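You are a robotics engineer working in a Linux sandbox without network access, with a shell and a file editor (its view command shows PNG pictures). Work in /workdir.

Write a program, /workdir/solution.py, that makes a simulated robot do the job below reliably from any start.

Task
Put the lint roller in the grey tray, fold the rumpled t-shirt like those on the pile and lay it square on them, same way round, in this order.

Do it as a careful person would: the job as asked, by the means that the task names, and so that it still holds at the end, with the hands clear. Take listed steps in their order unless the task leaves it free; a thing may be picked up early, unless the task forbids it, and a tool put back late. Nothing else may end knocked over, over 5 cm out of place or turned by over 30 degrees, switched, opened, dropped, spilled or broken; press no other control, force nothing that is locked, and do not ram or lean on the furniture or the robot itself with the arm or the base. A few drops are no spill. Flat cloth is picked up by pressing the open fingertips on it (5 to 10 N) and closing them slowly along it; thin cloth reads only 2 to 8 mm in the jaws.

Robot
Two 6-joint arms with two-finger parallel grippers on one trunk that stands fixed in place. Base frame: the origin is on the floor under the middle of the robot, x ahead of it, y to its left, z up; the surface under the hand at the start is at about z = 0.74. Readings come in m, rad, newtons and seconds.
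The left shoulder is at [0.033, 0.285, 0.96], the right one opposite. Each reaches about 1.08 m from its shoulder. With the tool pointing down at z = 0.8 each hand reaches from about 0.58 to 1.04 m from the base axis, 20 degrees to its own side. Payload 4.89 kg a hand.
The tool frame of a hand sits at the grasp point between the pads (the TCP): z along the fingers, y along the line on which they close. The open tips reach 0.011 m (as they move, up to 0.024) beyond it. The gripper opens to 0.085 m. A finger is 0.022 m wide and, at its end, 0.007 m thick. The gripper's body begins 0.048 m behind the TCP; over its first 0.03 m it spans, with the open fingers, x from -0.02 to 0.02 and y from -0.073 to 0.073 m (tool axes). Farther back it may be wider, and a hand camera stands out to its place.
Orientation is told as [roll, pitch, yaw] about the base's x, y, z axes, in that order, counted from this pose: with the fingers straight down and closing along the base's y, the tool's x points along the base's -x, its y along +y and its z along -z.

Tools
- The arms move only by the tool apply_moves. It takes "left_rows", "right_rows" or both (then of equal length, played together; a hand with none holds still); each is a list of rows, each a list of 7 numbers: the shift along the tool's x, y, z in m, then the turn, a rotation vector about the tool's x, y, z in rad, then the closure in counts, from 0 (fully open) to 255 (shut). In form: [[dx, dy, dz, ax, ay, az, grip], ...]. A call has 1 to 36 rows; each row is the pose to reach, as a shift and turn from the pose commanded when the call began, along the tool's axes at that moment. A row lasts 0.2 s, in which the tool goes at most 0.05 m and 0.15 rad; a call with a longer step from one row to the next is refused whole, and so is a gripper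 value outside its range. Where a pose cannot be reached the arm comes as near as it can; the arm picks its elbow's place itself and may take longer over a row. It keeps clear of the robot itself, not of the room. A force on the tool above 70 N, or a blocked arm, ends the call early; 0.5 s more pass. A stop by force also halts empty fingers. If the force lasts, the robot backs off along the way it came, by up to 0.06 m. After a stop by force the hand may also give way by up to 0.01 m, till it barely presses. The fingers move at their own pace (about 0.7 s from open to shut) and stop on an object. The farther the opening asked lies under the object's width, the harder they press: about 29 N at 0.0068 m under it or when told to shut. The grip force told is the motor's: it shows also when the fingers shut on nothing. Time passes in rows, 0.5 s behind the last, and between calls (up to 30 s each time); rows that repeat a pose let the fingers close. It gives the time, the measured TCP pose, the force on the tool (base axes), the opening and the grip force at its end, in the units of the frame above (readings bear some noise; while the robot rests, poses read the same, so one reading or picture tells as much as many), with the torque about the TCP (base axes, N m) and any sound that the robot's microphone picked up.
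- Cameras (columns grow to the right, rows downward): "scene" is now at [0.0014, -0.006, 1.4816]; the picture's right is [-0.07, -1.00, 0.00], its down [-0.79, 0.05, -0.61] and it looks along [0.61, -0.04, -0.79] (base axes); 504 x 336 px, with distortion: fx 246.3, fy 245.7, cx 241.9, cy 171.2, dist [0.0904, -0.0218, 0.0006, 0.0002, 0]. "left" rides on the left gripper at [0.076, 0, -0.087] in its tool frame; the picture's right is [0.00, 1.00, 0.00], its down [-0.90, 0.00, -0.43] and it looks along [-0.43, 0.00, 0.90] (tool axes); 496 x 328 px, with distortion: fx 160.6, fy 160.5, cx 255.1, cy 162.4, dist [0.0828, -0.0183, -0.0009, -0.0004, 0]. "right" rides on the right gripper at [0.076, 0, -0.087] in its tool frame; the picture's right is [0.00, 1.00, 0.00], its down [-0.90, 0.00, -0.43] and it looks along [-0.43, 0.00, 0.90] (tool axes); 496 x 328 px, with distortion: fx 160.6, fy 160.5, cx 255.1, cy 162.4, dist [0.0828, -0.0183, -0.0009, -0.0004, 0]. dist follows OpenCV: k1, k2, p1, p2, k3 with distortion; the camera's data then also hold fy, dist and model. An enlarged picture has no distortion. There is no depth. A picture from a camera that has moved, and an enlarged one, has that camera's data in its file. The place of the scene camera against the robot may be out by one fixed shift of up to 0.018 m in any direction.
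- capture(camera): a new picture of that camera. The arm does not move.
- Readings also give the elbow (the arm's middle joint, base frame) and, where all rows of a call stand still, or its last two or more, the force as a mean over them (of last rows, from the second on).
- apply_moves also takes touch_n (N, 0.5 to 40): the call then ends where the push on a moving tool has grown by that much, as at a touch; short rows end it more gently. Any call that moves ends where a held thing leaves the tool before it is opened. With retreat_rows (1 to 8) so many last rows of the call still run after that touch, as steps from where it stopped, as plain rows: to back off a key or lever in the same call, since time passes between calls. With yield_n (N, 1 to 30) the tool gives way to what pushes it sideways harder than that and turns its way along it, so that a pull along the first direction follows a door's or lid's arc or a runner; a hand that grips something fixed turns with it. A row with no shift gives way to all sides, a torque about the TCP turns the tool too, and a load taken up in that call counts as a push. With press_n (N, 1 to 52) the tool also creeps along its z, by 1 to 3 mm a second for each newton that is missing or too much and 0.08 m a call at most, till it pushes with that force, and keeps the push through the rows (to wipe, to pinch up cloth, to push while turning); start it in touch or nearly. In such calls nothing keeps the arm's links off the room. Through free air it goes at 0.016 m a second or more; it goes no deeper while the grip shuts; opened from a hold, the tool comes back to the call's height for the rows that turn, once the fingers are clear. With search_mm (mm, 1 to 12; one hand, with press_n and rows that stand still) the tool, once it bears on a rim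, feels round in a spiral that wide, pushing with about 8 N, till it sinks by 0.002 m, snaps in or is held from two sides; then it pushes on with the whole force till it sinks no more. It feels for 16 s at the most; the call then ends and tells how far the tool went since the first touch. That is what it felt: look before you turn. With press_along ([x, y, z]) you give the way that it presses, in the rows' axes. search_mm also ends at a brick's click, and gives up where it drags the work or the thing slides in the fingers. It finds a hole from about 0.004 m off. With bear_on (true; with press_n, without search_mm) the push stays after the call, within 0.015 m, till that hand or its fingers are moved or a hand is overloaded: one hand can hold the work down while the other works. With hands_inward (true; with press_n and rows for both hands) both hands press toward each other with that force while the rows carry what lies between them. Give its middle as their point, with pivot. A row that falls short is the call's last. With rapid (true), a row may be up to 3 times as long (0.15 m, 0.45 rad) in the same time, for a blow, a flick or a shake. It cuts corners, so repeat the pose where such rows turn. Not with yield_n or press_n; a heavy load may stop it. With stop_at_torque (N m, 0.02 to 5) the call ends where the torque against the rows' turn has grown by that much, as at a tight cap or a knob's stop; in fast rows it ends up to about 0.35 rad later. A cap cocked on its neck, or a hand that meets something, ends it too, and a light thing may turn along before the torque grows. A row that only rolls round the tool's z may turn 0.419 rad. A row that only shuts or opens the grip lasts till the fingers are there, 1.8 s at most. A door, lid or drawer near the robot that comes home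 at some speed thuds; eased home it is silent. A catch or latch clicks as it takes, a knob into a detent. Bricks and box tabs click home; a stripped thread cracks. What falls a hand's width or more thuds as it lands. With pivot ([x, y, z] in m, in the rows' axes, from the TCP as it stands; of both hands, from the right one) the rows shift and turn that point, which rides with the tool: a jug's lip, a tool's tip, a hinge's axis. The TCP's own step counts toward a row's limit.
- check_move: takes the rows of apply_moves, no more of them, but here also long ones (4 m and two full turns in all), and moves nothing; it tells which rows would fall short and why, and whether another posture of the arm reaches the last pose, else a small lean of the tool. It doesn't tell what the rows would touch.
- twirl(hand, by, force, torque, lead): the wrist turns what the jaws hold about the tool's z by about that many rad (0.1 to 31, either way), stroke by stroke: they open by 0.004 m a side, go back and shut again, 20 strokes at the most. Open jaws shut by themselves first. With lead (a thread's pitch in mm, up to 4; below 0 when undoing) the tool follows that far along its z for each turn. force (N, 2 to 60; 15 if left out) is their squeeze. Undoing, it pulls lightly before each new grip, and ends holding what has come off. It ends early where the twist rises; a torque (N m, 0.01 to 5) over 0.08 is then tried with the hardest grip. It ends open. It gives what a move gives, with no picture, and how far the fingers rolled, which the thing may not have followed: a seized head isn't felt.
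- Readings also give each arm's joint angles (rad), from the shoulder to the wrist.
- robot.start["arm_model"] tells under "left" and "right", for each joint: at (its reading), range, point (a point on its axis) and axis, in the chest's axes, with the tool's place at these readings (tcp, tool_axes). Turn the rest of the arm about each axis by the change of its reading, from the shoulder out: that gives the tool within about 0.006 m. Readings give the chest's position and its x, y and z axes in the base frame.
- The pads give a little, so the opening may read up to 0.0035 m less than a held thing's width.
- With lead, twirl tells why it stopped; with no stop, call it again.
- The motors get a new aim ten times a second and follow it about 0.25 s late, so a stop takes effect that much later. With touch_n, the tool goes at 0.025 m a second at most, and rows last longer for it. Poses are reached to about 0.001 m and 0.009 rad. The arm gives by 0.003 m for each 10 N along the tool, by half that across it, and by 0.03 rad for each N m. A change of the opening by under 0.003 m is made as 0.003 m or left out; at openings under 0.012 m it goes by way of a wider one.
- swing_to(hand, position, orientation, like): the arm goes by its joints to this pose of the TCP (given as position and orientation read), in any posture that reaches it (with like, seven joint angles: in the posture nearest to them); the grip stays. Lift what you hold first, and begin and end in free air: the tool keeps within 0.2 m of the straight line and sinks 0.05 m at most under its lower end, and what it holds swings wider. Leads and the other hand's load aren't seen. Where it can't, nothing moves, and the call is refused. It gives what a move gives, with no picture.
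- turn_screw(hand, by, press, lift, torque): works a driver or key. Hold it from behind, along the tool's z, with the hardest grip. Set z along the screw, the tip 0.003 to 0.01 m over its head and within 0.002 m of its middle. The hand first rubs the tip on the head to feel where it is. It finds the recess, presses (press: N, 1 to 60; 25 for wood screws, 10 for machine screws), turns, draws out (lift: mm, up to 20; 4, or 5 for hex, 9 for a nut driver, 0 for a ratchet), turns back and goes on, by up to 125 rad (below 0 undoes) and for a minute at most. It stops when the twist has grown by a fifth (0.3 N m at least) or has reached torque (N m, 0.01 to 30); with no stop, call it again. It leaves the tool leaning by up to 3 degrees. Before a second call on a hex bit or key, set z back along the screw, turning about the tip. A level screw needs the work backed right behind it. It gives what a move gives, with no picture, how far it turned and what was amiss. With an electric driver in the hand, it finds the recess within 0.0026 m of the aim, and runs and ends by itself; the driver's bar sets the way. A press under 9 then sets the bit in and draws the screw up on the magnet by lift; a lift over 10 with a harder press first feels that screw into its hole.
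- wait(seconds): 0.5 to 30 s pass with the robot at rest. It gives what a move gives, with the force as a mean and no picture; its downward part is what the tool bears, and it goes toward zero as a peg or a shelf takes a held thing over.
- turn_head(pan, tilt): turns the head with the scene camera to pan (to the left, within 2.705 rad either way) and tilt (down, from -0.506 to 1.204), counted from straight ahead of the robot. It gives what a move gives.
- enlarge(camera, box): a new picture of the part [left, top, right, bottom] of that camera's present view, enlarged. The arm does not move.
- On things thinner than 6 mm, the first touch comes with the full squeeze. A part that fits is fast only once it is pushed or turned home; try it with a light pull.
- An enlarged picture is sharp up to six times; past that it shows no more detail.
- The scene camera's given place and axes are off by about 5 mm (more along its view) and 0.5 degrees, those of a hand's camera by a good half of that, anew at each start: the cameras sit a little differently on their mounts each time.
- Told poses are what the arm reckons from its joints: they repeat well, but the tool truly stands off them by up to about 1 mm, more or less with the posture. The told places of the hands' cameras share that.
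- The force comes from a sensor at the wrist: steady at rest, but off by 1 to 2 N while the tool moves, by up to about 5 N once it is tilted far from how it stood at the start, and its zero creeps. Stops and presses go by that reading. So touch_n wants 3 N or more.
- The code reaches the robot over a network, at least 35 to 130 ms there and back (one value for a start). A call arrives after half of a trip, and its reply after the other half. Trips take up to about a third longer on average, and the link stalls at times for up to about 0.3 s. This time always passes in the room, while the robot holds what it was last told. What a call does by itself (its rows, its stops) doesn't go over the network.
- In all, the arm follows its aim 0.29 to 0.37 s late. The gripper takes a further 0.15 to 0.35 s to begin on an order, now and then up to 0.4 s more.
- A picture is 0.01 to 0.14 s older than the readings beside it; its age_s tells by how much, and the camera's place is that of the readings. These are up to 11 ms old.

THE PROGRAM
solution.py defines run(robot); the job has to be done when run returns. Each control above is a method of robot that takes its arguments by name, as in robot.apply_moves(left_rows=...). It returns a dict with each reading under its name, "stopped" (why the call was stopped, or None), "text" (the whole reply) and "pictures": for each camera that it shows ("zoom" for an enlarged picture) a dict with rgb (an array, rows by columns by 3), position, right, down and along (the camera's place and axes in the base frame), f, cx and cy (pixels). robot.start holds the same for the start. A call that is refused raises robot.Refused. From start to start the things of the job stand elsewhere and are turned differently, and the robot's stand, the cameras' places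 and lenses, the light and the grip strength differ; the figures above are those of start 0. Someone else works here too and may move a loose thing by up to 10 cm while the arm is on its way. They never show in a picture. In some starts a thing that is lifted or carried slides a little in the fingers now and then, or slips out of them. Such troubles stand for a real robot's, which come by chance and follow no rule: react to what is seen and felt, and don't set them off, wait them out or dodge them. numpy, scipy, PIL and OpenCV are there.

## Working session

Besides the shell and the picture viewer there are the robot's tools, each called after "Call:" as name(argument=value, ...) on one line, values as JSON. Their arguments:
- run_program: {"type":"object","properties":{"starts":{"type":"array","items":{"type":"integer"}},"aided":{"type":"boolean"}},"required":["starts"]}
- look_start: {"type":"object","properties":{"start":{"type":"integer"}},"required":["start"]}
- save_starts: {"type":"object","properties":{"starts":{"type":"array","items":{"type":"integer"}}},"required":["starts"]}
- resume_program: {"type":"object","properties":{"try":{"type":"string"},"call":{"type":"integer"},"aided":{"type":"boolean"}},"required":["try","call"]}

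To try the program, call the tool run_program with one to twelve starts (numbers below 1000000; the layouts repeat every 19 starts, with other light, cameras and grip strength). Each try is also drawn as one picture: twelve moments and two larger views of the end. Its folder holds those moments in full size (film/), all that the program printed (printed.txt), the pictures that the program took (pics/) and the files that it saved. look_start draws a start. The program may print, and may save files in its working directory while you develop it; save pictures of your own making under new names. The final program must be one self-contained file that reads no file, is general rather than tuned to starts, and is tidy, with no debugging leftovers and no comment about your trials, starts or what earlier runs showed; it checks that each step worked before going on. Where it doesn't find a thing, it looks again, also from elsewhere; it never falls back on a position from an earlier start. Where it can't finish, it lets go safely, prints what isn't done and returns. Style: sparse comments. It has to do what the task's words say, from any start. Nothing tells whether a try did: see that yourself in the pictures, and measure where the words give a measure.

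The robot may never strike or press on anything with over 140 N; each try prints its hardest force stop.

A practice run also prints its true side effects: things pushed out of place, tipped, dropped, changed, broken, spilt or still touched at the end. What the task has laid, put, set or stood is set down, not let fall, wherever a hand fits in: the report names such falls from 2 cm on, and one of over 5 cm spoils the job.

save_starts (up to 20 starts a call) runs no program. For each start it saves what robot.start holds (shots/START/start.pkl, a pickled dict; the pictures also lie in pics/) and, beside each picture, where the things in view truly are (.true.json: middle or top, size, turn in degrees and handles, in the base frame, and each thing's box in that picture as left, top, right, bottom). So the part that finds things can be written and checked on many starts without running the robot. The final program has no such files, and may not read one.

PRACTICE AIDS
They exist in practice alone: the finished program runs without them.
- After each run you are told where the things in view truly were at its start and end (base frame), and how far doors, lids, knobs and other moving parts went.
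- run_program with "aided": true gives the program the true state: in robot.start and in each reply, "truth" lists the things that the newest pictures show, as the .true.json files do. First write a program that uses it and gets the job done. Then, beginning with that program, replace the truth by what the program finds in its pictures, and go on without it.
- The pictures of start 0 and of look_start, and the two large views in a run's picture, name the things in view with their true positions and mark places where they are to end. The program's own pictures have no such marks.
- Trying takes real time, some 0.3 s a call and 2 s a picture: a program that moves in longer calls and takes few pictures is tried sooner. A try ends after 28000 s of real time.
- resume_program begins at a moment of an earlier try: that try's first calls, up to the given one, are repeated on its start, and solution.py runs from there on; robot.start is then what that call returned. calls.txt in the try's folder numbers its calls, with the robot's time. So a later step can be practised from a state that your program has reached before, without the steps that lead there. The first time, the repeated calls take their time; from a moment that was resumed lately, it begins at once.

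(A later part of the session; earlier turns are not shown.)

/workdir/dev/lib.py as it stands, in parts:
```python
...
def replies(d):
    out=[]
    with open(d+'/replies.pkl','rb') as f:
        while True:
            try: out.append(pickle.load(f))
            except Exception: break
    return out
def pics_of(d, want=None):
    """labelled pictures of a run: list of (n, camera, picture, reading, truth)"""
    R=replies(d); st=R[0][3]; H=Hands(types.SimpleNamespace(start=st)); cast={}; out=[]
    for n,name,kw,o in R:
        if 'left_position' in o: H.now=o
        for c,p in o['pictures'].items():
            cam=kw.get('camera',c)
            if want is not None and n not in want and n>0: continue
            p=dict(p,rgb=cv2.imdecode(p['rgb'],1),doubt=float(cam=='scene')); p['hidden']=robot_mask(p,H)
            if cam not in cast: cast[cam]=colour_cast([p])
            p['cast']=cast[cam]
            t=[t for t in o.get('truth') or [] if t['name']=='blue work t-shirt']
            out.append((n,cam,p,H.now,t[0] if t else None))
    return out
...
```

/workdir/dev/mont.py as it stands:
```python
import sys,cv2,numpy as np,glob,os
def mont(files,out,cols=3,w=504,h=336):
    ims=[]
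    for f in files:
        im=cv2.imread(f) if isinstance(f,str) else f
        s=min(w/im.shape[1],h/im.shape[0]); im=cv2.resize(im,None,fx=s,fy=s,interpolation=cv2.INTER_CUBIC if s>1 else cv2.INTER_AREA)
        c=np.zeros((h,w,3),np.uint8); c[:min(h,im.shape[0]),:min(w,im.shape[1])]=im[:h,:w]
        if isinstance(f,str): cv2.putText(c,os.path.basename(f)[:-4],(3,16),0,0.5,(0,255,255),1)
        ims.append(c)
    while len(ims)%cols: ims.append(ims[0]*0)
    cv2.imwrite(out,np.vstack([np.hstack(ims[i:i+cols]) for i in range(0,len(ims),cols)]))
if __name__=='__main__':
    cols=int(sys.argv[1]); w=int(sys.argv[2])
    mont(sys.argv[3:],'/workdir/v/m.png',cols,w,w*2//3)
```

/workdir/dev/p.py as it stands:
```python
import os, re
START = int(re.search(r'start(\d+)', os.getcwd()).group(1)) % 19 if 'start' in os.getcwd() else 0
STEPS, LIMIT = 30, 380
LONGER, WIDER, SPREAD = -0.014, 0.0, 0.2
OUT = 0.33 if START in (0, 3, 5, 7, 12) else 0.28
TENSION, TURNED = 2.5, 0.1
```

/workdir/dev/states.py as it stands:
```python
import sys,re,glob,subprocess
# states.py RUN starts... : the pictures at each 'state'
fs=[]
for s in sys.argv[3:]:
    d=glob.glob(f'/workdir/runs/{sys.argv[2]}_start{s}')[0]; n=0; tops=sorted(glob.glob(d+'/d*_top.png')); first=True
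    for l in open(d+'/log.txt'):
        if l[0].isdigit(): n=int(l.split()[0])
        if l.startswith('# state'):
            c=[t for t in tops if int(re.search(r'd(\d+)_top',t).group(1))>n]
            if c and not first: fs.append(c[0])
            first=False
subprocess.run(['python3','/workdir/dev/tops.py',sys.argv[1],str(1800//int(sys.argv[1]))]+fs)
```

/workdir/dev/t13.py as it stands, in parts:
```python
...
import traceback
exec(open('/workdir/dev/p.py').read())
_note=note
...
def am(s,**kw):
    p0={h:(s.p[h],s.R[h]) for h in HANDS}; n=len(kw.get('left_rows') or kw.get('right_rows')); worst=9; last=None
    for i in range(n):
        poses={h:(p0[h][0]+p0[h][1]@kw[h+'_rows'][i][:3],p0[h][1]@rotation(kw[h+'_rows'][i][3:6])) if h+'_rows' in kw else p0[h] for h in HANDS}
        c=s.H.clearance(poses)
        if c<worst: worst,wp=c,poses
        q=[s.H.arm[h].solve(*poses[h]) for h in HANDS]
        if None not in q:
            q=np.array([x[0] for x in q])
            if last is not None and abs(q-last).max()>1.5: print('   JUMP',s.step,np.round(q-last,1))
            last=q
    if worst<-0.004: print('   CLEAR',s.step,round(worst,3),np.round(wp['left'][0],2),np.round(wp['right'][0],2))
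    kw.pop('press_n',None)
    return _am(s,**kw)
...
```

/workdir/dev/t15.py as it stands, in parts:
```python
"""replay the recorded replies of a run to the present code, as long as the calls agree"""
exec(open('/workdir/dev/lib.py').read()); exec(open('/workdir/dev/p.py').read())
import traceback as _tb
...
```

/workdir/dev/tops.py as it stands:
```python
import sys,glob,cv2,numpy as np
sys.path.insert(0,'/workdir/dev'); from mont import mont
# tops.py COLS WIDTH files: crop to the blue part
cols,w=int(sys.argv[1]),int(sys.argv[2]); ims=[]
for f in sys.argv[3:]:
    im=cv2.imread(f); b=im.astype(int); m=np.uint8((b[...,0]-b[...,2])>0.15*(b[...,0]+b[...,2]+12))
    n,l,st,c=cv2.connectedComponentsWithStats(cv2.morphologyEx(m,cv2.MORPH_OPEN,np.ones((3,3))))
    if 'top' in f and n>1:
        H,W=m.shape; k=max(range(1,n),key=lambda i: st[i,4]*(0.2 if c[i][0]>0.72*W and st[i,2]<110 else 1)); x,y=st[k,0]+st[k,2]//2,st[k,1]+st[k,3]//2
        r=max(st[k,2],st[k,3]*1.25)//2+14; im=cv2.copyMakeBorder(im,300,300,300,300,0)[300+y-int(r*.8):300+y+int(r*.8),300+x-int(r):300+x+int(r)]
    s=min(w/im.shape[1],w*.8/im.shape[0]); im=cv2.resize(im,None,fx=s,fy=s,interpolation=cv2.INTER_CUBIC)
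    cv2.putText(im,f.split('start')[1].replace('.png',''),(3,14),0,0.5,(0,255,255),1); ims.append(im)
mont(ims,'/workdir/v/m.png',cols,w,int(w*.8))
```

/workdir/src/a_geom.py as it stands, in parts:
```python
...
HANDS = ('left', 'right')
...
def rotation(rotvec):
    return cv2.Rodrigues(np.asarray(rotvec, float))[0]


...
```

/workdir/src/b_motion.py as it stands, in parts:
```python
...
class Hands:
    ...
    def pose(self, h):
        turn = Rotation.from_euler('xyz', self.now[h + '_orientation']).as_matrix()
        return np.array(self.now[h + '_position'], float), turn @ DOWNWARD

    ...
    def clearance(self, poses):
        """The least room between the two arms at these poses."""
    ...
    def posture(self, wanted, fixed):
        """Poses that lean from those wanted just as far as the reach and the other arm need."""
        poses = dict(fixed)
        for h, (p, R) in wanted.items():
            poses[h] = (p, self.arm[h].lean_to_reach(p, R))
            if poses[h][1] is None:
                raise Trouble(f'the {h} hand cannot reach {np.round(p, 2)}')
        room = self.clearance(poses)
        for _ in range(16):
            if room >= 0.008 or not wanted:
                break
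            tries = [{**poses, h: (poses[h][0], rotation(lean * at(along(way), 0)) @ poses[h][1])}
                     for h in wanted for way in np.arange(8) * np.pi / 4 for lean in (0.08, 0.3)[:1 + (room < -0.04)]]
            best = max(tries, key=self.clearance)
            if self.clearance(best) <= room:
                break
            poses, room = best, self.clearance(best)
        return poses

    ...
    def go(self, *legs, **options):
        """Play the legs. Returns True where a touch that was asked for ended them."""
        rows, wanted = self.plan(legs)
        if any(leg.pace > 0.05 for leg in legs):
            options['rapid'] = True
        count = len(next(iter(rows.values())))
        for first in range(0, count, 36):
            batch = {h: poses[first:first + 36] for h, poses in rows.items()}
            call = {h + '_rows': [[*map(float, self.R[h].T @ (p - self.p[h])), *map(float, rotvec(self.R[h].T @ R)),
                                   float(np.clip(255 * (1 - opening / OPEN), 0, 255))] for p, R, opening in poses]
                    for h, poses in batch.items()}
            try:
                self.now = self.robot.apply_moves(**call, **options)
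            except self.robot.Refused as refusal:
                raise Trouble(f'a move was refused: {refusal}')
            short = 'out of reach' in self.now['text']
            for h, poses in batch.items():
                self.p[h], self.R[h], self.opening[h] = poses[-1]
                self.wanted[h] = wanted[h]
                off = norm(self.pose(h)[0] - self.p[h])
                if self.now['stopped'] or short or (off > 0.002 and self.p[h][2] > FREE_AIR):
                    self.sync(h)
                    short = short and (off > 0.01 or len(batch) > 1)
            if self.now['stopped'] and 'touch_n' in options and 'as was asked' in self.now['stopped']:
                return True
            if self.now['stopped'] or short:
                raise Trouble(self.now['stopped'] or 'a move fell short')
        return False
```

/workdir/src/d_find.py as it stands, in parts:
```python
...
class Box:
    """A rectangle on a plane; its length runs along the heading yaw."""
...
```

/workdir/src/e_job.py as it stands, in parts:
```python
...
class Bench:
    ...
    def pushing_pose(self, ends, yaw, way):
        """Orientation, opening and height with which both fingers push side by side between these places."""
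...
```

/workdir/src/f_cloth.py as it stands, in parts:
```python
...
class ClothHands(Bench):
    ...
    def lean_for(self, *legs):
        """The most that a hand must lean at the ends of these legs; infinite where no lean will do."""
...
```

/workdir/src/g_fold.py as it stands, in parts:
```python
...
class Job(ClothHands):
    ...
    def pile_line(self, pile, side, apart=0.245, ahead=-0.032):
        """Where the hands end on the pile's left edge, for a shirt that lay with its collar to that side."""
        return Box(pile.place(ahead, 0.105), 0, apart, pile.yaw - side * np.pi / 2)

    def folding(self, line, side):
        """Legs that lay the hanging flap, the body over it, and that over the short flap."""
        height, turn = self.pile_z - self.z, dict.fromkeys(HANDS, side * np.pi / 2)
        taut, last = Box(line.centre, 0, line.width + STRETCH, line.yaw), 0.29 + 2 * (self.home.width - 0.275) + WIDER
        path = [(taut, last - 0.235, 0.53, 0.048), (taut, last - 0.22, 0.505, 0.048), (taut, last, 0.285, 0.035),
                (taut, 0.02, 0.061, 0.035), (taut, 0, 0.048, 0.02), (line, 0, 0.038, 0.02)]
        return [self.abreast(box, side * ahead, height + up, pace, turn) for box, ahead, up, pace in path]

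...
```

```bash
cd /workdir && cat > dev/story.py <<'EOF'
import sys,re,glob
for s in sys.argv[2:]:
    d=glob.glob(f'/workdir/runs/{sys.argv[1]}_start{s}')[0]; t=r=0; out=[]; last=None; n=0
    for l in open(d+'/log.txt'):
        m=re.match(r'(\d+) \w+ r(\d+) t([\d.]+)',l)
        if m: n,r,t=int(m[1]),int(m[2]),float(m[3]); continue
        w=l.split()
        if len(w)<2 or w[0]!='#': continue
        if w[1]=='taut': last=w; continue
        if last: out.append('taut%s/%s'%(last[2],last[3][:3])); last=None
        if w[1]=='state': out.append('\n  [%d t%.0f r%d] %s'%(n,t,r,' '.join(w[2:])))
        if w[1]=='pinch': out.append('p'+''.join('%s%.1f/%.0f'%(h[0].upper(),float(g),float(f)) for h,g,f in re.findall(r'(left|right):\[\[[^\]]*\] \S+ \S+ (\S+) (\S+)',l)))
        if w[1] in('TROUBLE','OUT'): out.append('!!'+' '.join(w[2:])[:50])
        if w[1] in('turn','halve','laid','goal'): out.append(w[1].upper())
    print('==',s,' '.join(out),'\n  end t%.0f r%d'%(t,r))
EOF
python3 dev/story.py 020 190 191 192 193 195 196 197 199 202 204 205 207 | cut -c1-330 | grep -v 'move fell short !!'
```

```text
== 190 
  [32 t49 r94] None [0.014 False] False 0 pR5.6/5 pL5.6/15 pR4.9/8 taut0.732/1.4 pL5.3/9 !!stopped in row 8 (right hand): the held thing left 
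  [84 t162 r2712] None [0.009 False] False 0 pL7.3/14 pR9.5/13 pL5.6/11 taut0.709/2.7 pR5.3/10 taut0.776/1.5 
  [135 t273 r5161] None [0.006 False] False 0 pR5.6/5 pL4.6/5 pR5.3/10 taut0.795/1.6 
  [182 t366 r6278] [[0.648 -0.312] -136.6 0.544] [0.002 False] False 0 TURN pR4.9/8L4.9/5 taut0.570/2.6 
  end t422 r6618
== 191 !!the lint roller is no longer there 
  [41 t58 r106] None [0.012 False] False 0 pR4.1/8 pL5.1/6 pR6.5/15 taut0.726/2.4 pL5.1/5 taut0.736/1.6 pR5.1/5 taut0.793/1.4 
  [118 t216 r3661] [[0.740 0.100] 135.3 0.650] [0.001 True] False 0 TURN pL4.4/7R4.4/5 taut0.633/2.2 
  [139 t256 r4241] [[0.859 0.209] 89.23 0.916] [0.001 False] False 1 TURN pL4.4/5R3.7/9 taut0.584/2.6 
  [161 t296 r5035] [[0.792 0.196] 90.4 0.997] [0.002 True] True 2 HALVE pL4.1/6R4.1/6 
  [176 t334 r5488] [[0.725 -0.118] -92.27 0.435] [0.004 True] False 2 GOAL !!the pile is not in sight 
  [198 t361 r5540] None [0.005 True] False 2 pL6.1/8 
  end t538 r6124
== 192 
  [38 t60 r110] None [0.015 False] False 0 pL6.8/9 pR5.2/6 pL4.8/7 taut0.798/1.4 
  [79 t139 r1924] [[0.645 0.065] -132.6 0.537] [0.001 False] False 0 TURN pR4.4/3L4.0/5 taut0.568/2.5 
  [133 t228 r3691] None [0.008 False] False 1 pL8.8/18 pR6.0/11 pL6.8/15 taut0.709/2.2 pR4.4/6 taut0.717/2.0 !!stopped in row 16 (right hand): the held thing lef 
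  [185 t346 r5817] None [0.005 False] False 0 pR4.0/20 pL6.0/10 pR4.4/3 taut0.763/1.4 
  end t463 r6739
== 193 
  [31 t45 r85] None [0.013 False] False 0 pR14.1/0 pL5.7/8 pR6.1/11 !!the right hand does not hold the shirt 
  [69 t127 r2121] None [0.008 False] False 0 pL8.4/18 pR5.7/12 pL5.7/8 taut0.765/1.9 
  [108 t198 r3908] [[0.700 -0.200] -134.1 0.566] [0.001 True] False 0 TURN pR4.6/7L3.0/21 taut0.619/2.6 
  [129 t233 r4362] [[0.775 -0.278] -91.42 0.812] [0.003 False] False 1 TURN pR4.9/4L3.4/7 taut0.571/2.3 
  [152 t272 r5095] [[0.698 -0.251] -93.46 0.931] [0.003 True] True 2 HALVE pL3.4/35R4.2/12 
  [164 t296 r5336] [[0.643 -0.020] -88.42 0.500] [0.002 True] False 2 GOAL pL7.2/4R8.7/9 LAID 
  end t377 r5963
== 195 
  [32 t52 r91] None [0.015 False] False 0 pR8.7/1 pL4.7/10 pR13.3/0 taut0.805/1.4 
  [79 t155 r2171] [[0.654 0.145] 137.6 0.688] [0.002 True] False 0 TURN pL3.7/13R4.3/6 taut0.643/2.9 
  [99 t189 r2769] [[0.806 0.265] 90.44 0.897] [0.002 False] False 1 TURN pL4.7/9R4.3/9 taut0.583/2.5 
  [121 t224 r3498] [[0.733 0.225] 96.07 0.928] [0.003 True] True 2 HALVE pL5.3/10R13.3/0 
  [137 t263 r4135] [[0.699 -0.095] -88.6 0.491] [0.002 True] False 2 GOAL pL8.1/4R6.8/12 LAID 
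  end t352 r5180
== 196 
  [31 t50 r96] None [0.015 False] False 0 pR6.0/4 pL5.5/17 pR5.3/4 taut0.765/1.5 
  [73 t137 r2233] None [0.005 False] False 0 pR5.5/3 pL6.5/10 pR4.7/3 taut0.771/1.8 
  [115 t228 r4228] None [0.007 True] False 0 pR4.0/13 pL6.0/7 pR5.5/8 !!stopped in row 1 (left hand): the held thing left  
  [151 t316 r5725] None [0.006 False] False 0 pR6.7/7 pL8.8/17 !!stopped in row 11 (left hand): the held thing left 
  [174 t368 r6387] None [0.010 False] False 0 pL4.5/16 pR6.7/12 pL6.7/13 taut0.709/3.7 pR5.5/8 taut0.709/3.0 pL4.7/6 taut0.735/1.7 pR8.8/17 taut0.709/1.9 
  end t563 r8041
== 197 
  [31 t46 r95] None [0.015 False] False 0 pR5.2/5 pL5.2/10 pR5.2/14 taut0.784/1.8 
  [74 t126 r1930] [[0.739 0.309] 126.6 0.537] [0.002 True] False 0 TURN pL4.4/4R4.1/7 taut0.625/2.4 
  [93 t157 r2579] [[0.773 0.372] 91.24 0.859] [0.002 False] False 1 TURN pL4.1/6R4.1/10 taut0.582/3.0 
  [114 t191 r3212] [[0.707 0.364] 96.13 0.931] [0.002 True] True 2 HALVE pL4.1/15R4.1/11 
  [128 t224 r3824] [[0.649 0.052] -87.9 0.472] [0.002 True] False 2 GOAL pL5.9/11R6.3/11 LAID 
  end t304 r4748
== 199 
  [38 t59 r116] None [0.014 False] False 0 pL5.2/29 pR4.3/8 pL4.9/10 taut0.764/1.5 
  [78 t142 r2006] None [0.006 False] False 0 pL4.9/10 pR4.3/33 pL4.9/8 taut0.799/1.4 
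  [121 t225 r3774] [[0.627 0.045] -122.1 0.628] [0.001 False] False 0 TURN pR3.6/38L4.9/7 taut0.593/2.7 
  [142 t259 r4272] None [0.005 True] True 1 pR5.9/29 pL4.3/6 pR5.2/11 taut0.804/1.5 
  [185 t340 r5668] [[0.612 0.051] -123.6 0.628] [0.002 False] False 0 TURN pR4.3/8L3.6/10 taut0.595/2.2 
  [206 t373 r6066] [[0.670 0.026] -82.09 0.816] [0.004 True] True 1 HALVE pL4.9/6R4.3/9 !!a move fell short 
  end t432 r6428
== 202 
  [32 t50 r75] None [0.012 False] False 0 pR7.1/12 pL5.3/9 pR3.7/16 taut0.827/1.7 
  [74 t129 r1816] [[0.651 0.174] 138.5 0.653] [0.001 True] False 0 TURN pL4.8/4R3.7/3 taut0.642/2.2 
  [96 t166 r2557] None [0.006 False] False 1 pL5.3/17 pR3.2/5 pL5.3/5 taut0.796/1.4 
  [136 t249 r4116] [[0.686 0.192] 137.6 0.556] [0.003 True] False 0 TURN pL4.8/5R5.3/8 taut0.598/2.5 
  [157 t282 r4742] None [0.005 False] False 1 pR6.0/6 pL5.3/6 pR3.7/18 taut0.810/1.7 
  [200 t363 r5815] [[0.647 -0.269] -139.5 0.634] [0.002 False] False 0 TURN pR5.3/7L3.7/2 taut0.598/2.4 
  end t425 r6328
== 204 
  [32 t48 r81] None [0.015 False] False 0 pR6.4/8 pL6.4/25 pR5.6/10 taut0.741/1.5 pL6.0/26 taut0.741/1.7 pR6.8/14 !!stopped in row 14 (left hand): the held thing left 
  [98 t191 r3679] None [0.006 False] False 0 pL8.4/20 pR6.4/12 pL4.8/7 taut0.717/1.7 pR6.0/9 taut0.746/1.9 pL4.8/6 taut0.737/1.7 pR5.2/10 taut0.742/1.4 
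  [184 t373 r6533] [[0.769 0.255] 132 0.494] [0.002 False] False 0 TURN pL4.8/6R7.6/0 taut0.573/2.3 
  end t431 r6890
== 205 
  [31 t47 r144] None [0.013 False] False 0 pR5.9/12 pL4.9/6 pR5.7/12 taut0.779/1.4 
  [72 t128 r1985] [[0.620 0.357] 140.2 0.634] [0.002 True] False 0 TURN pL4.1/10R3.5/4 taut0.641/2.7 
  [95 t171 r2829] [[0.834 0.483] 87.88 0.909] [0.001 False] False 1 TURN pL3.5/22R3.5/6 taut0.578/2.7 
  [115 t201 r3455] [[0.782 0.453] 89.79 0.991] [0.003 True] True 2 HALVE pL3.5/33R4.1/12 
  [128 t228 r3983] [[0.758 0.490] 86.95 0.491] [0.003 True] False 2 GOAL pL7.6/4R6.5/29 !!stopped in row 24 (right hand): the held thing lef 
  [154 t279 r4769] None [0.019 False] False 2 
  [167 t297 r4807] None [0.019 False] False 2 pL4.3/8 pR4.9/9 pL4.3/8 taut0.743/1.6 pR4.3/6 taut0.762/1.6 
  end t429 r6473
== 207 
  [31 t44 r98] None [0.014 False] False 0 pR5.7/5 pL5.1/5 pR7.2/10 taut0.740/1.5 pL4.8/4 taut0.802/1.4 
  [91 t171 r3095] [[0.627 0.186] 139.4 0.659] [0.001 True] False 0 TURN pL4.8/4R4.5/5 taut0.571/2.6 
  [111 t216 r3972] [[0.762 0.261] 89.43 0.853] [0.002 False] False 1 TURN pL5.1/4R2.7/2 !!the right hand does not hold the shirt 
  [123 t238 r4248] [[0.718 0.253] 93.89 0.847] [0.002 False] False 1 TURN pL3.6/28R3.9/2 !!stopped in row 3 (right hand): the held thing left 
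  [135 t255 r4573] [[0.706 0.253] 94.36 0.844] [0.002 False] False 1 TURN pL4.8/5R2.1/24 taut0.587/3.2 
  [156 t288 r5158] [[0.697 0.276] 92.43 0.953] [0.005 True] True 2 HALVE pL4.8/5R3.6/28 
  [170 t319 r5513] [[0.631 -0.053] -88.62 0.469] [0.003 True] False 2 GOAL pL8.4/4R8.4/5 LAID 
  end t408 r6208
```

```bash
cd /workdir && python3 dev/states.py 5 020 191 195 197 193 205 207
```

```text
(no output)
```

View /workdir/v/m.png

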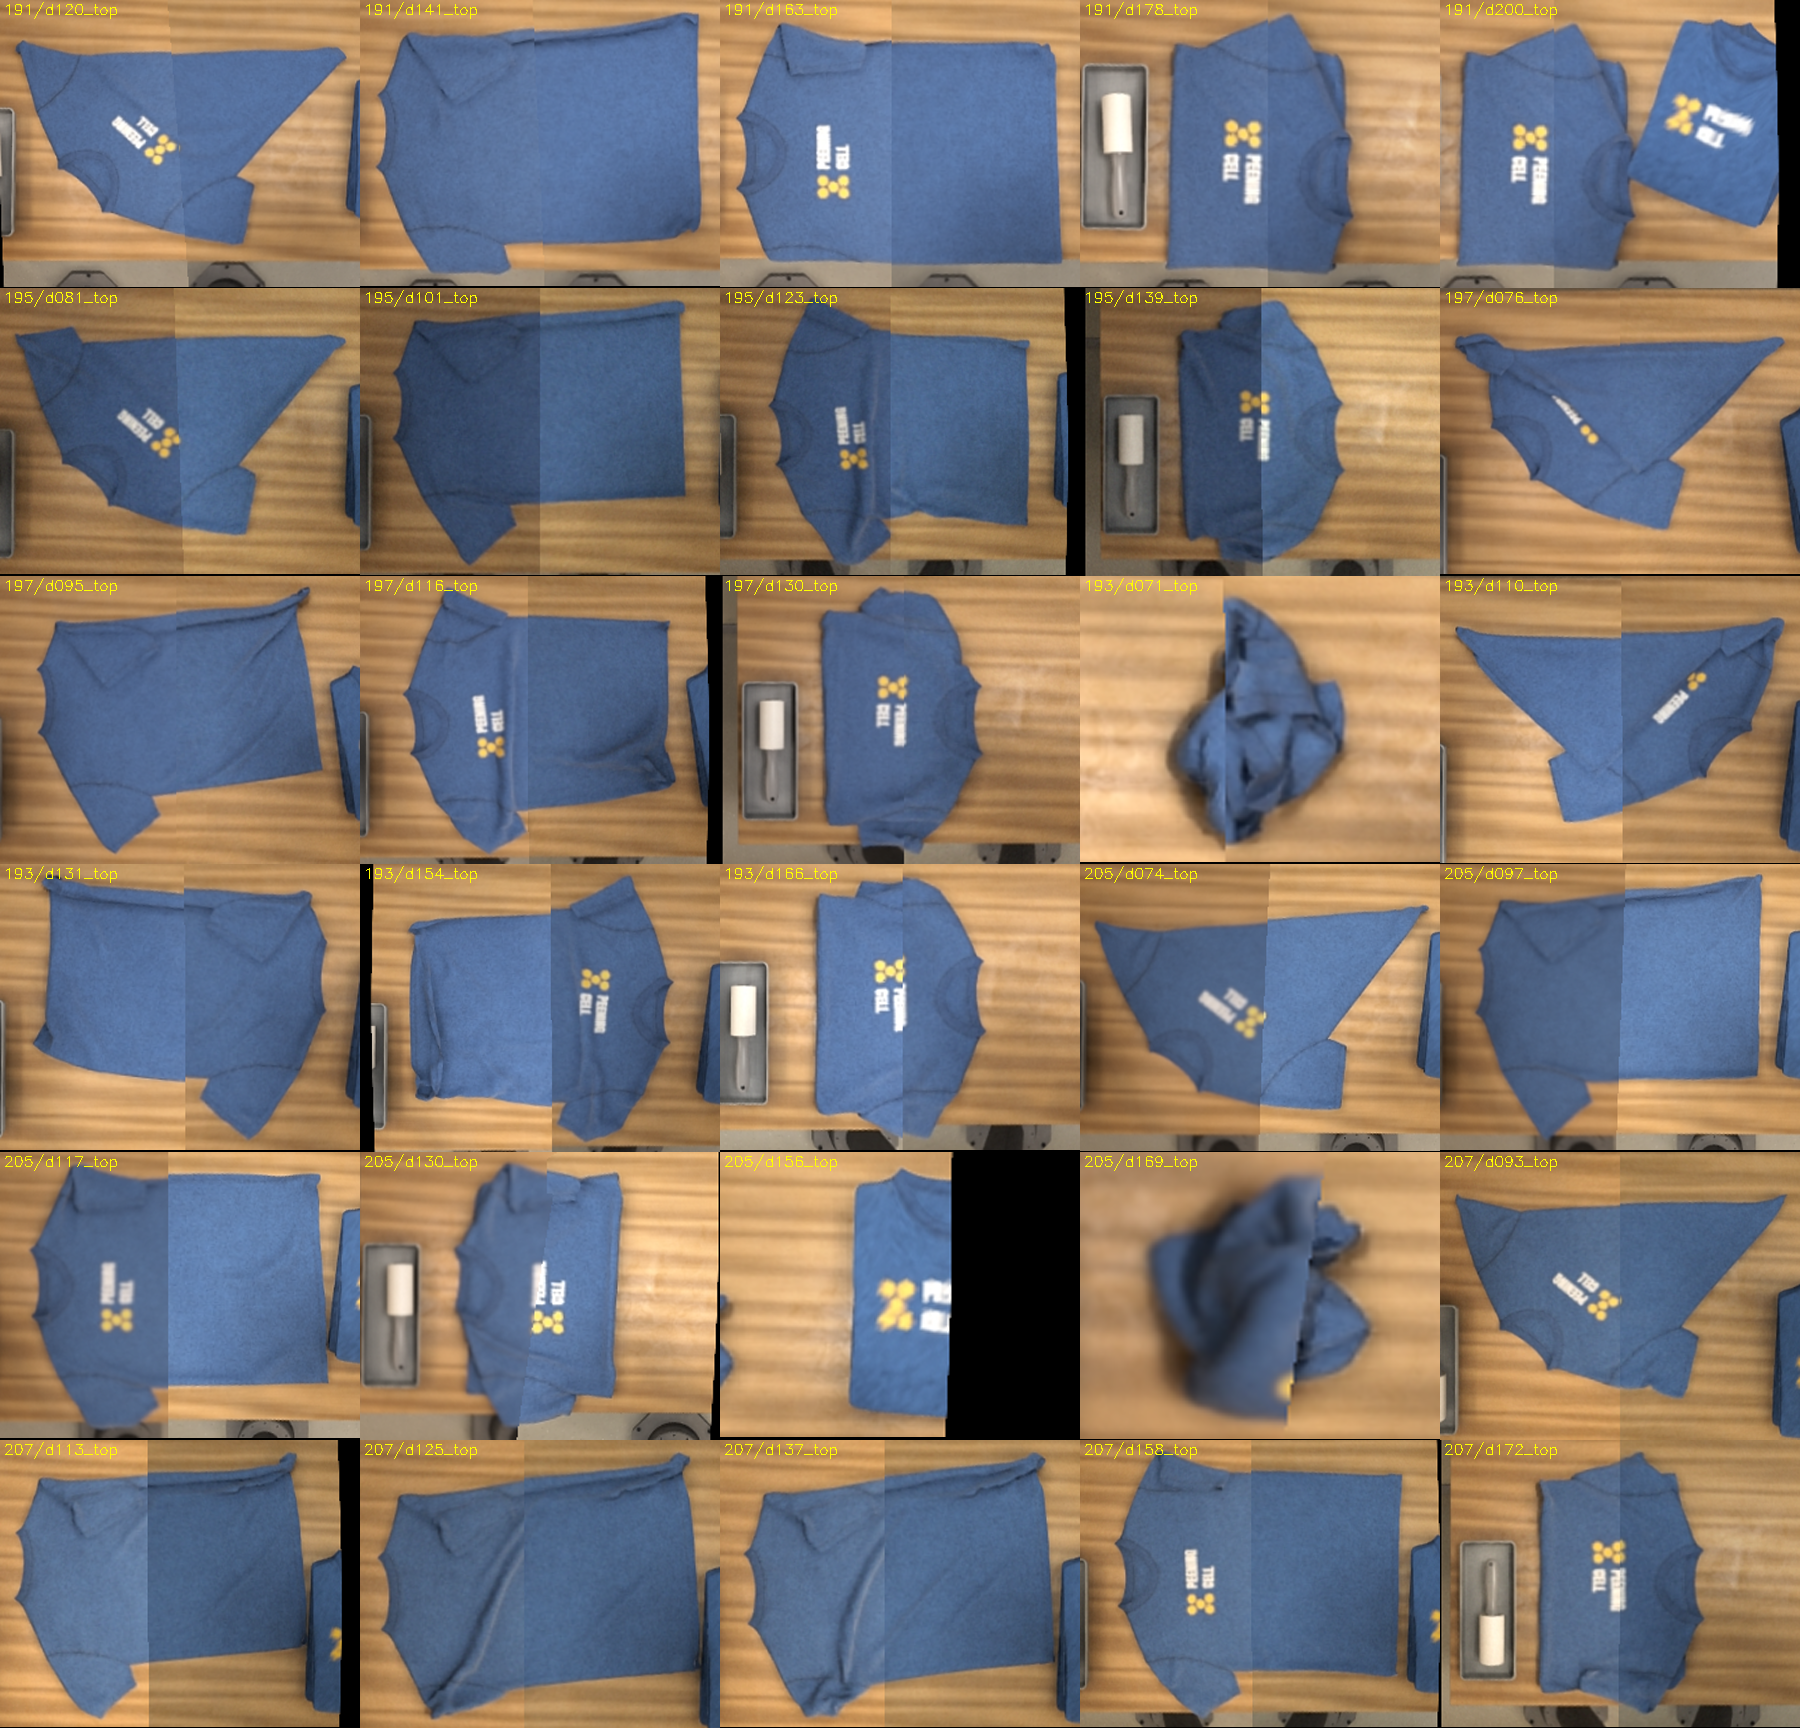

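```bash
cd /workdir && cat > dev/t16.py <<'EOF'
exec(open('/workdir/dev/lib.py').read())
import re
for d in sorted(glob.glob('runs/020_start*'))+sorted(glob.glob('runs/014_start*')):
    R=replies(d); H=Hands(types.SimpleNamespace(start=R[0][3])); prev=R[0][3]; worst=[]
    shown=0
    for n,name,kw,o in R[1:]:
        if name=='apply_moves':
            H.now=prev; base={h:H.pose(h) for h in HANDS}
            N=len(kw.get('left_rows') or kw.get('right_rows')); cl=[]
            for i in range(N):
                poses={}
                for h in HANDS:
                    p,Rm=base[h]; r=kw.get(h+'_rows')
                    poses[h]=(p,Rm) if not r else (p+Rm@r[i][:3],Rm@rotation(r[i][3:6]))
                cl.append(H.clearance(poses))
            bad='other arm' in o['text']
            if bad and shown<2:
                shown+=1; print(d,n,re.findall(r'[^\n]*other arm[^\n]*',o['text'])[0][:150]); print('    ',np.round(np.array(cl)*1000).astype(int))
            elif not bad and min(cl)<0.0: worst.append((n,round(min(cl)*1000)))
        if 'left_position' in o: prev=o
    print(d,worst)
EOF
python3 dev/t16.py
```

```text
runs/020_start190 []
runs/020_start191 []
runs/020_start192 109 right hand out of reach, approached as far as the arm can: row 8 (row 8: the arm would meet the other arm; short by 0.017 m and 0.035 rad)
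     [  8   3   1   3   8  13  16  15  16  19  43  67  90 108 107 107 107]
runs/020_start192 112 left hand out of reach, approached as far as the arm can: row 4 (row 4: the arm would meet the other arm; short by 0.018 m and 0.105 rad)
     [ 13  -7 -21 -27 -25 -15  -1  18  39  63  89 117 132 150 148 146 145 143
 138 138 138 137 137 137]
runs/020_start192 [(129, -3)]
runs/020_start193 []
runs/020_start195 []
runs/020_start196 []
runs/020_start197 []
runs/020_start199 215 left hand out of reach, approached as far as the arm can: row 10 (row 10: the arm would meet the other arm; short by 0.012 m and 0.017 rad)
     [10 10 11 10 12 11 13 19 16 13 28 43 58 71 64 64 64]
runs/020_start199 [(217, -1000)]
runs/020_start202 []
runs/020_start204 []
runs/020_start205 []
runs/020_start207 []
runs/014_start0 [(50, -22)]
runs/014_start1 65 left hand out of reach, approached as far as the arm can: row 12 (row 12: the arm would meet the other arm; short by 0.01 m and 0.017 rad)
     [117  81  49  24  11   4   1   3   4   6 -11 -21 -23 -18]
runs/014_start1 [(87, -56), (88, -15)]
runs/014_start12 []
runs/014_start14 []
runs/014_start15 []
runs/014_start17 []
runs/014_start2 [(199, -1000), (200, -1000)]
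runs/014_start3 []
runs/014_start5 []
runs/014_start6 []
runs/014_start7 []
runs/014_start9 []
```

```bash
cd /workdir && sed -n '/^# turn 0.280 \[-0.004/,/^# taut/p' runs/020_start207/log.txt | grep -v truth | cut -c1-190 | head -60; echo; sed -n '/^# goal/,/^# state/p' runs/020_start191/log.txt | grep -v truth| cut -c1-190; grep -E '^# pile' runs/020_start191/log.txt | cut -c1-170
```

```text
# turn 0.280 [-0.004 0.008] [0.057 0.011]
114 apply3 r3977 t218.1 L[0.486 0.144 0.844] F[0.6 -0.4 0.1] o50.4 R[0.575 -0.376 0.844] F[0.6 0.2 -0.4] o50.1 
115 apply5 r3992 t219.8 L[0.486 0.144 0.763] F[-0.8 0.4 4.8] o50.7 R[0.577 -0.375 0.763] F[3.5 3.7 6.9] o52.5 
116 apply6 r4040 t222.4 L[0.486 0.145 0.768] F[0.9 -0.6 0.9] o5.1 R[0.575 -0.376 0.769] F[0.8 -0.1 -0.3] o2.7 
# pinch {left:[[0.486 0.144] 4.700 -1.155 5.100 4.500 0.800], right:[[0.577 -0.375] 7.300 -0.245 2.700 1.700 0.100]}
117 apply1 r4141 t228.1 L[0.486 0.145 0.768] F[0.7 -0.4 0.9] o5.1 
# tightened {left:[0.100 5.100 4.200]}
118 apply1 r4156 t229.0 L[0.486 0.144 0.780] F[1.6 0.0 -0.3] o4.8 R[0.575 -0.376 0.781] F[0.7 0.1 -0.7] o2.4 
119 apply3 r4174 t230.2 L[0.486 0.144 0.820] F[0.6 0.1 -0.5] o4.8 R[0.576 -0.376 0.820] F[0.0 -0.4 -0.5] o2.4 
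# hold {left:[4.800 3.900], right:[2.400 1.000]}
# TROUBLE the right hand does not hold the shirt
120 apply1 r4197 t231.8 L[0.486 0.144 0.850] F[1.0 0.0 -0.8] o4.8 R[0.575 -0.376 0.850] F[0.1 0.1 -0.5] o49.5 
121 apply2 r4213 t233.0 L[0.485 0.144 0.785] F[0.2 0.2 0.5] o4.8 
122 apply6 r4245 t235.6 L[0.486 0.144 0.990] F[0.5 0.0 -0.1] o50.1 R[0.576 -0.376 0.990] F[0.4 -0.2 -1.0] o49.5 
123 apply3 r4248 t237.8 L[0.688 0.175 1.161] F[0.8 -0.4 0.3] o85.2 R[0.688 -0.244 1.160] F[0.0 -0.2 -0.1] o85.2 
# state [[0.718 0.253] 93.89 0.847] [0.002 False] False 1
# turn 0.280 [0.024 -0.036] [0.035 0.037]
126 apply4 r4252 t239.5 L[0.480 0.070 0.845] F[0.4 -0.6 0.5] o50.4 R[0.561 -0.376 0.845] F[1.3 0.2 -0.4] o50.4 
127 apply5 r4270 t241.2 L[0.480 0.071 0.765] F[1.4 0.9 10.0] o51.6 R[0.562 -0.375 0.763] F[2.4 3.1 7.3] o52.5 
128 apply6 r4373 t244.9 L[0.480 0.071 0.771] F[1.8 -0.2 2.7] o3.6 R[0.560 -0.376 0.769] F[1.0 0.1 0.3] o3.9 
# pinch {left:[[0.480 0.072] 9.500 0.525 3.600 27.6 2.200], right:[[0.562 -0.376] 7.700 -0.105 3.900 2.100 0.700]}
129 apply1 r4410 t246.1 R[0.560 -0.376 0.769] F[0.3 0.1 0.1] o0.0 
# tightened {right:[0.100 0.000 22]}
130 apply1 r4453 t247.9 L[0.480 0.072 0.781] F[0.9 -0.5 -0.3] o3.6 R[0.560 -0.376 0.781] F[0.5 -0.2 -0.8] o0.0 
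131 apply3 r4477 t248.8 L[0.480 0.072 0.812] F[0.9 0.0 -0.9] o3.6 R[0.561 -0.376 0.811] F[0.2 0.1 -0.5] o0.0 stopped in row 3 (right hand): the held thing left the tool; the commanded pose i
# TROUBLE stopped in row 3 (right hand): the held thing left the tool; the commanded pose is now the measured one
132 apply1 r4511 t250.3 L[0.480 0.071 0.842] F[1.0 -0.1 -0.3] o3.6 R[0.560 -0.376 0.841] F[0.2 0.0 -0.6] o50.4 
133 apply2 r4536 t251.4 L[0.480 0.072 0.785] F[0.5 0.2 0.1] o3.6 
134 apply6 r4570 t253.9 L[0.479 0.072 0.990] F[0.5 -0.1 -0.4] o50.1 R[0.560 -0.376 0.990] F[0.3 -0.2 -1.1] o50.4 
135 apply3 r4573 t255.3 L[0.688 0.177 1.159] F[0.6 0.4 0.1] o84.9 R[0.688 -0.243 1.160] F[0.0 -0.2 -0.3] o85.2 
# state [[0.706 0.253] 94.36 0.844] [0.002 False] False 1
# turn 0.280 [-0.007 0.011] [0.032 0.039]
138 apply4 r4578 t257.2 L[0.438 0.116 0.844] F[0.6 0.2 -0.1] o50.1 R[0.552 -0.376 0.844] F[0.5 0.1 0.2] o50.1 
139 apply5 r4602 t258.9 L[0.438 0.116 0.763] F[1.1 1.2 7.0] o50.7 R[0.553 -0.374 0.763] F[1.4 3.1 7.0] o51.6 
140 apply6 r4735 t263.6 L[0.438 0.116 0.768] F[0.6 -0.1 0.7] o4.8 R[0.553 -0.375 0.768] F[0.6 0.8 -0.8] o2.1 
# pinch {left:[[0.438 0.116] 7.100 -0.315 4.800 5.300 0.800], right:[[0.553 -0.376] 6.800 -0.420 2.100 24.4 -1.000]}
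141 apply1 r4757 t264.5 L[0.438 0.117 0.780] F[0.7 -0.5 -0.1] o4.8 R[0.553 -0.375 0.780] F[0.3 0.1 -1.1] o3.9 
142 apply1 r4783 t265.8 R[0.553 -0.375 0.780] F[0.3 -0.2 -1.2] o2.1 
# tightened {right:[0.100 2.100 28.1]}
143 apply3 r4808 t267.0 L[0.438 0.117 0.820] F[0.6 -0.3 -0.1] o4.8 R[0.552 -0.376 0.820] F[0.2 -0.1 -0.9] o2.1 
# hold {left:[4.800 5.200], right:[2.100 28.3]}
144 apply3 r4839 t268.3 L[0.438 0.116 0.960] F[0.8 -0.4 -1.0] o4.8 R[0.553 -0.376 0.960] F[0.4 -0.7 -0.5] o2.1 
145 apply12 r4921 t271.5 L[0.457 0.173 1.460] F[0.8 -0.7 -1.2] o4.8 R[0.430 -0.287 1.460] F[0.8 -0.1 -1.4] o2.1 
# hold {left:[4.800 5.200], right:[2.100 27.9]}
146 apply1 r4935 t272.4 L[0.457 0.186 1.460] F[1.1 -0.9 -0.9] o4.8 R[0.429 -0.299 1.460] F[0.6 0.9 -0.9] o2.1 
# taut 0.484 0.583 4.900 28.1

# goal [0.768 -0.309] 0.840
179 apply6 r5494 t336.9 L[0.449 0.449 1.140] F[0.0 -0.2 -0.2] o85.3 
180 apply6 r5497 t338.9 R[0.803 -0.690 1.160] F[0.1 0.1 -0.5] o85.3 
# pile [0.851 -0.690] 0.348 0.273 -3.083 0.778 [-0.017 0.029] 73.04 [[[0.852 -0.694 0.769] -93] [[0.869 -0.692 0.749] -95]]
183 apply9 r5502 t341.8 L[0.449 0.449 1.140] F[0.1 -0.2 -0.2] o85.3 R[0.882 -0.873 0.804] F[0.3 0.2 -0.6] o85.3 
184 apply1 r5505 t344.1 R[0.882 -0.873 0.764] F[0.4 -0.4 -0.4] o85.3 
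185 apply25 r5519 t349.9 R[0.810 -0.461 0.765] F[0.5 -1.7 -0.1] o85.3 
186 apply4 r5523 t351.5 R[0.808 -0.501 0.914] F[0.5 0.1 -1.0] o85.3 
187 apply6 r5525 t353.5 R[0.788 -0.309 1.160] F[0.3 0.0 -0.4] o85.3 
190 apply1 r5529 t354.7 R[0.741 -0.248 1.239] F[0.3 -0.2 0.0] o85.3 
193 apply2 r5532 t356.2 R[0.777 -0.373 1.240] F[0.6 0.2 -0.6] o85.3 
# TROUBLE the pile is not in sight
196 apply1 r5536 t358.1 L[0.449 0.449 1.170] F[-0.1 -0.2 -0.3] o50.3 R[0.777 -0.373 1.270] F[0.4 0.1 -0.7] o50.3 
197 apply2 r5537 t359.3 L[0.449 0.449 1.170] F[-0.5 -0.3 0.0] o50.3 R[0.777 -0.373 1.270] F[0.2 0.0 -0.6] o50.3 
198 apply6 r5540 t361.2 L[0.741 0.253 1.159] F[-0.2 -0.3 -0.3] o84.7 R[0.742 -0.167 1.160] F[0.6 -0.4 -0.8] o85.3 
# state None [0.005 True] False 2
# pile [0.851 -0.689] 0.348 0.272 -2.654 0.778 [-0.017 0.030] 72.64 [[[0.852 -0.692 0.769] -92] [[0.869 -0.691 0.749] -95]]
# pile [0.851 -0.690] 0.348 0.273 -3.083 0.778 [-0.017 0.029] 73.04 [[[0.852 -0.694 0.769] -93] [[0.869 -0.692 0.749] -95]]
# pile [0.849 -0.308] 0.355 0.297 -23.41 0.778 [-0.022 0.044] 73.28 [[[0.852 -0.297 0.769] -111] [[0.863 -0.332 0.749] -118]]
# pile [0.812 -0.681] 0.351 0.276 -34.76 0.778 [-0.019 0.032] 73.6 []
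# pile [0.812 -0.680] 0.352 0.276 -34.67 0.778 [-0.019 0.032] 73.72 []
# pile [0.812 -0.679] 0.351 0.276 -34.62 0.778 [-0.019 0.032] 73.52 []
# pile [0.813 -0.679] 0.351 0.276 -34.36 0.778 [-0.019 0.032] 73.64 []
# pile [0.813 -0.680] 0.352 0.277 -34.08 0.778 [-0.019 0.033] 73.16 []
# pile [0.813 -0.681] 0.352 0.277 -33.8 0.778 [-0.020 0.033] 73.6 []
# pile [0.812 -0.682] 0.351 0.277 -33.91 0.778 [-0.019 0.033] 73.44 []
# pile [0.812 -0.682] 0.351 0.277 -33.68 0.778 [-0.019 0.033] 73.4 []
# pile [0.812 -0.684] 0.351 0.277 -33.57 0.778 [-0.019 0.032] 73.64 []
# pile [0.811 -0.685] 0.351 0.277 -33.4 0.778 [-0.019 0.033] 73.48 []
# pile [0.811 -0.686] 0.352 0.277 -33.29 0.778 [-0.019 0.033] 73.48 []
# pile [0.811 -0.687] 0.352 0.277 -33.17 0.778 [-0.019 0.033] 73.72 []
```

```bash
cd /workdir && cat dev/t13.py | head -70; cat > dev/t17.py <<'EOF'
exec(open('/workdir/dev/lib.py').read()); exec(open('/workdir/dev/p.py').read())
R=replies('runs/020_start191'); st=dict(R[0][3]); st['pictures']={c:dict(p,rgb=cv2.imdecode(p['rgb'],1)) for c,p in st['pictures'].items()}
J=Job(types.SimpleNamespace(start=st)); J.pile_z=0.778; J.home=Box((0.851,-0.69),0.35,0.273,-0.05)
for x,y in ((0.882,-0.873),(0.86,-0.873),(0.86,-0.85),(0.86,-0.8),(0.86,-0.7)):
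    Rr,o,z=J.pushing_pose([np.array([x,y])],-0.05,1); print(x,y,np.arccos(-Rr[2,2]).round(2),o)
for x in (0.85,0.81,0.77):
  for y in (-0.31,-0.27):
    print(x,y,[[round(float(v),2) for v in (J.lean_for(J.folding(J.pile_line(P,-1),-1)[0]),J.lean_for(J.folding(J.pile_line(P,-1),-1)[2]),J.lean_for(J.folding(J.pile_line(P,-1),-1)[-1]))] for P in [Box((x,y),.35,.273,w) for w in (-0.05,0.2,0.4)]])
EOF
python3 dev/t17.py
```

```text
"""dry run of each step with synthetic shirts"""
exec(open('/workdir/dev/fake.py').read())
import traceback
exec(open('/workdir/dev/p.py').read())
_note=note
def note(*a):
    if a[0] in ('halve','goal'): _note(*a)
    if a[0]=='turn': f.out=a[1]
_am=Fake.apply_moves
def am(s,**kw):
    p0={h:(s.p[h],s.R[h]) for h in HANDS}; n=len(kw.get('left_rows') or kw.get('right_rows')); worst=9; last=None
    for i in range(n):
        poses={h:(p0[h][0]+p0[h][1]@kw[h+'_rows'][i][:3],p0[h][1]@rotation(kw[h+'_rows'][i][3:6])) if h+'_rows' in kw else p0[h] for h in HANDS}
        c=s.H.clearance(poses)
        if c<worst: worst,wp=c,poses
        q=[s.H.arm[h].solve(*poses[h]) for h in HANDS]
        if None not in q:
            q=np.array([x[0] for x in q])
            if last is not None and abs(q-last).max()>1.5: print('   JUMP',s.step,np.round(q-last,1))
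            last=q
    if worst<-0.004: print('   CLEAR',s.step,round(worst,3),np.round(wp['left'][0],2),np.round(wp['right'][0],2))
    kw.pop('press_n',None)
    return _am(s,**kw)
Fake.apply_moves=am
def poly(frame,kind):
    te=[(top_edge(u),u) for u in np.linspace(-.36,.36,73)]
    L=.66 if kind=='open' else .363
    pts=te+[(-.274,.283),(-.25,.245),(-L,.245),(-L,-.245),(-.25,-.245),(-.274,-.283)]
    return np.array([frame.place(a,b) for a,b in pts])
def shirt(job,pg,printed=True):
    g=job.grid; m=g.fill(pg)&job.on_table(g,0.002); top=types.SimpleNamespace(grid=g,seen=m|True,tint=np.float32(m)*.3,rgb=np.zeros(g.shape+(3,),np.uint8))
    s=Shirt(top,m); s.printed=printed; s.print_at=pg[:41].mean(0); s.collar_left=0; return s
YAW={3:-.09,4:.1,7:.17,5:0,17:-.02,0:-.035}
PILES={7:(.679,-.485),0:(.617,-.577),1:(.852,-.692),2:(.672,-.168),3:(.652,-.481),5:(.735,-.635),6:(.456,-.548),9:(.645,-.085),14:(.699,-.605),15:(.775,-.376)}
OUT=float(os.environ.get('OUT',.28))
for i,side in itertools.product([int(a) for a in sys.argv[1:]] or PILES,(-1,1)):
    T=truth(i); tx,ty=T['grey tray']['centre'][:2]; print('=====',i,side); c0=time.process_time()
    f=Fake(start(i),None); job=Job(f); job.table=(tx-.215,tx+.535,ty-1.05,ty+.25); job.grid=Grid((tx-.365,ty-1.08),(tx+.535,ty+.28),.003)
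    job.tray=Box((tx,ty+.175),.3,.127,0); job.pile=job.home=job.waiting=Box(PILES[i] if i in PILES else T['folded blue t-shirt']['centre'][:2],.353,.273,YAW.get(i,0.03)); job.pile_z=.779
    job.picture=lambda c: None; job.slide_tray=lambda g: None; job.turns=0; job.stacked=True
    def mp(z): 
        job.go(Leg(right=job.over('right', job.pile.place(0.01, 0), 0.42), pace=FAST)); return shirt(job,job.pile.corners())
    job.measure_pile=mp
    _taut=job.tauten
    def tauten(line,*a): f.taut=line.width+0.07; r=_taut(line,*a); f.taut=9; return r
    job.tauten=tauten; f.taut=9
    _lay=job.stretch
    def stretch(*a): f.line=_lay(*a); return f.line
    job.stretch=stretch
    def lookpose():
        x,y=job.place; goals={h:job.over(h,(min(x,0.8),y+0.21*SIDE[h]),0.42) for h in HANDS}
        job.go(Leg({h:Goal(goal.p,tool(INWARD[h]),OPEN) for h,goal in goals.items()},FAST))
    def see(pics):
        h=max(HANDS,key=lambda h:f.p[h][2]-10*(f.o[h]>0.02)); return shirt(job,Box(f.p[h][:2]-[0,SIDE[h]*.22],.1,.36,0).corners())
    job.see_shirt=see
    _plan=job.halving_plan
    def plan(*a): f.plan=_plan(*a); return f.plan
    job.halving_plan=plan
    def laid(out):
        L=f.line; hem=L.place(0.02,-side*(L.width/2+.015)); yaw=L.yaw+side*np.pi/2+side*np.arctan2(out-.245,.66+top_edge(out)); fr=Box(hem,0,0,yaw); return Box(fr.place(.66,side*.245),0,0,yaw)
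    try:
        t=f.clock; times=[]
        def step(n):
            global t
            if hasattr(f,'step'): times.append((f.step,round(f.clock-t)))
            t=f.clock; f.step=n
        step('room'); job.make_room()
        step('shake'); job.place=c=np.array(T['blue work t-shirt']['centre'][:2]); lookpose()
        job.shake_out(shirt(job,Box(c,.3,.22,0.3).corners())); lookpose()
        step('turn'); L=f.line; yaw=L.yaw+side*2.4; hem=L.place(0.03,-side*0.39); fr=Box(hem,0,0,yaw); fr=Box(fr.place(.66,-side*.245),0,0,yaw)
0.882 -0.873 0.2 0.085
0.86 -0.873 0.1 0.085
0.86 -0.85 0.05 0.085
0.86 -0.8 0.0 0.085
0.86 -0.7 0.0 0.085
0.85 -0.31 [[0.76, inf, 0.08], [0.84, inf, 0.11], [0.92, inf, 0.26]]
0.85 -0.27 [[0.72, 0.96, 0.12], [0.76, inf, 0.08], [0.84, inf, 0.24]]
0.81 -0.31 [[0.68, 1.04, 0.0], [0.76, inf, 0.08], [0.84, inf, 0.24]]
0.81 -0.27 [[0.64, 0.8, 0.0], [0.68, inf, 0.0], [0.72, inf, 0.22]]
0.77 -0.31 [[0.6, 0.88, 0.0], [0.68, inf, 0.08], [0.76, inf, 0.24]]
0.77 -0.27 [[0.52, 0.68, 0.0], [0.6, 1.04, 0.0], [0.68, inf, 0.16]]
```

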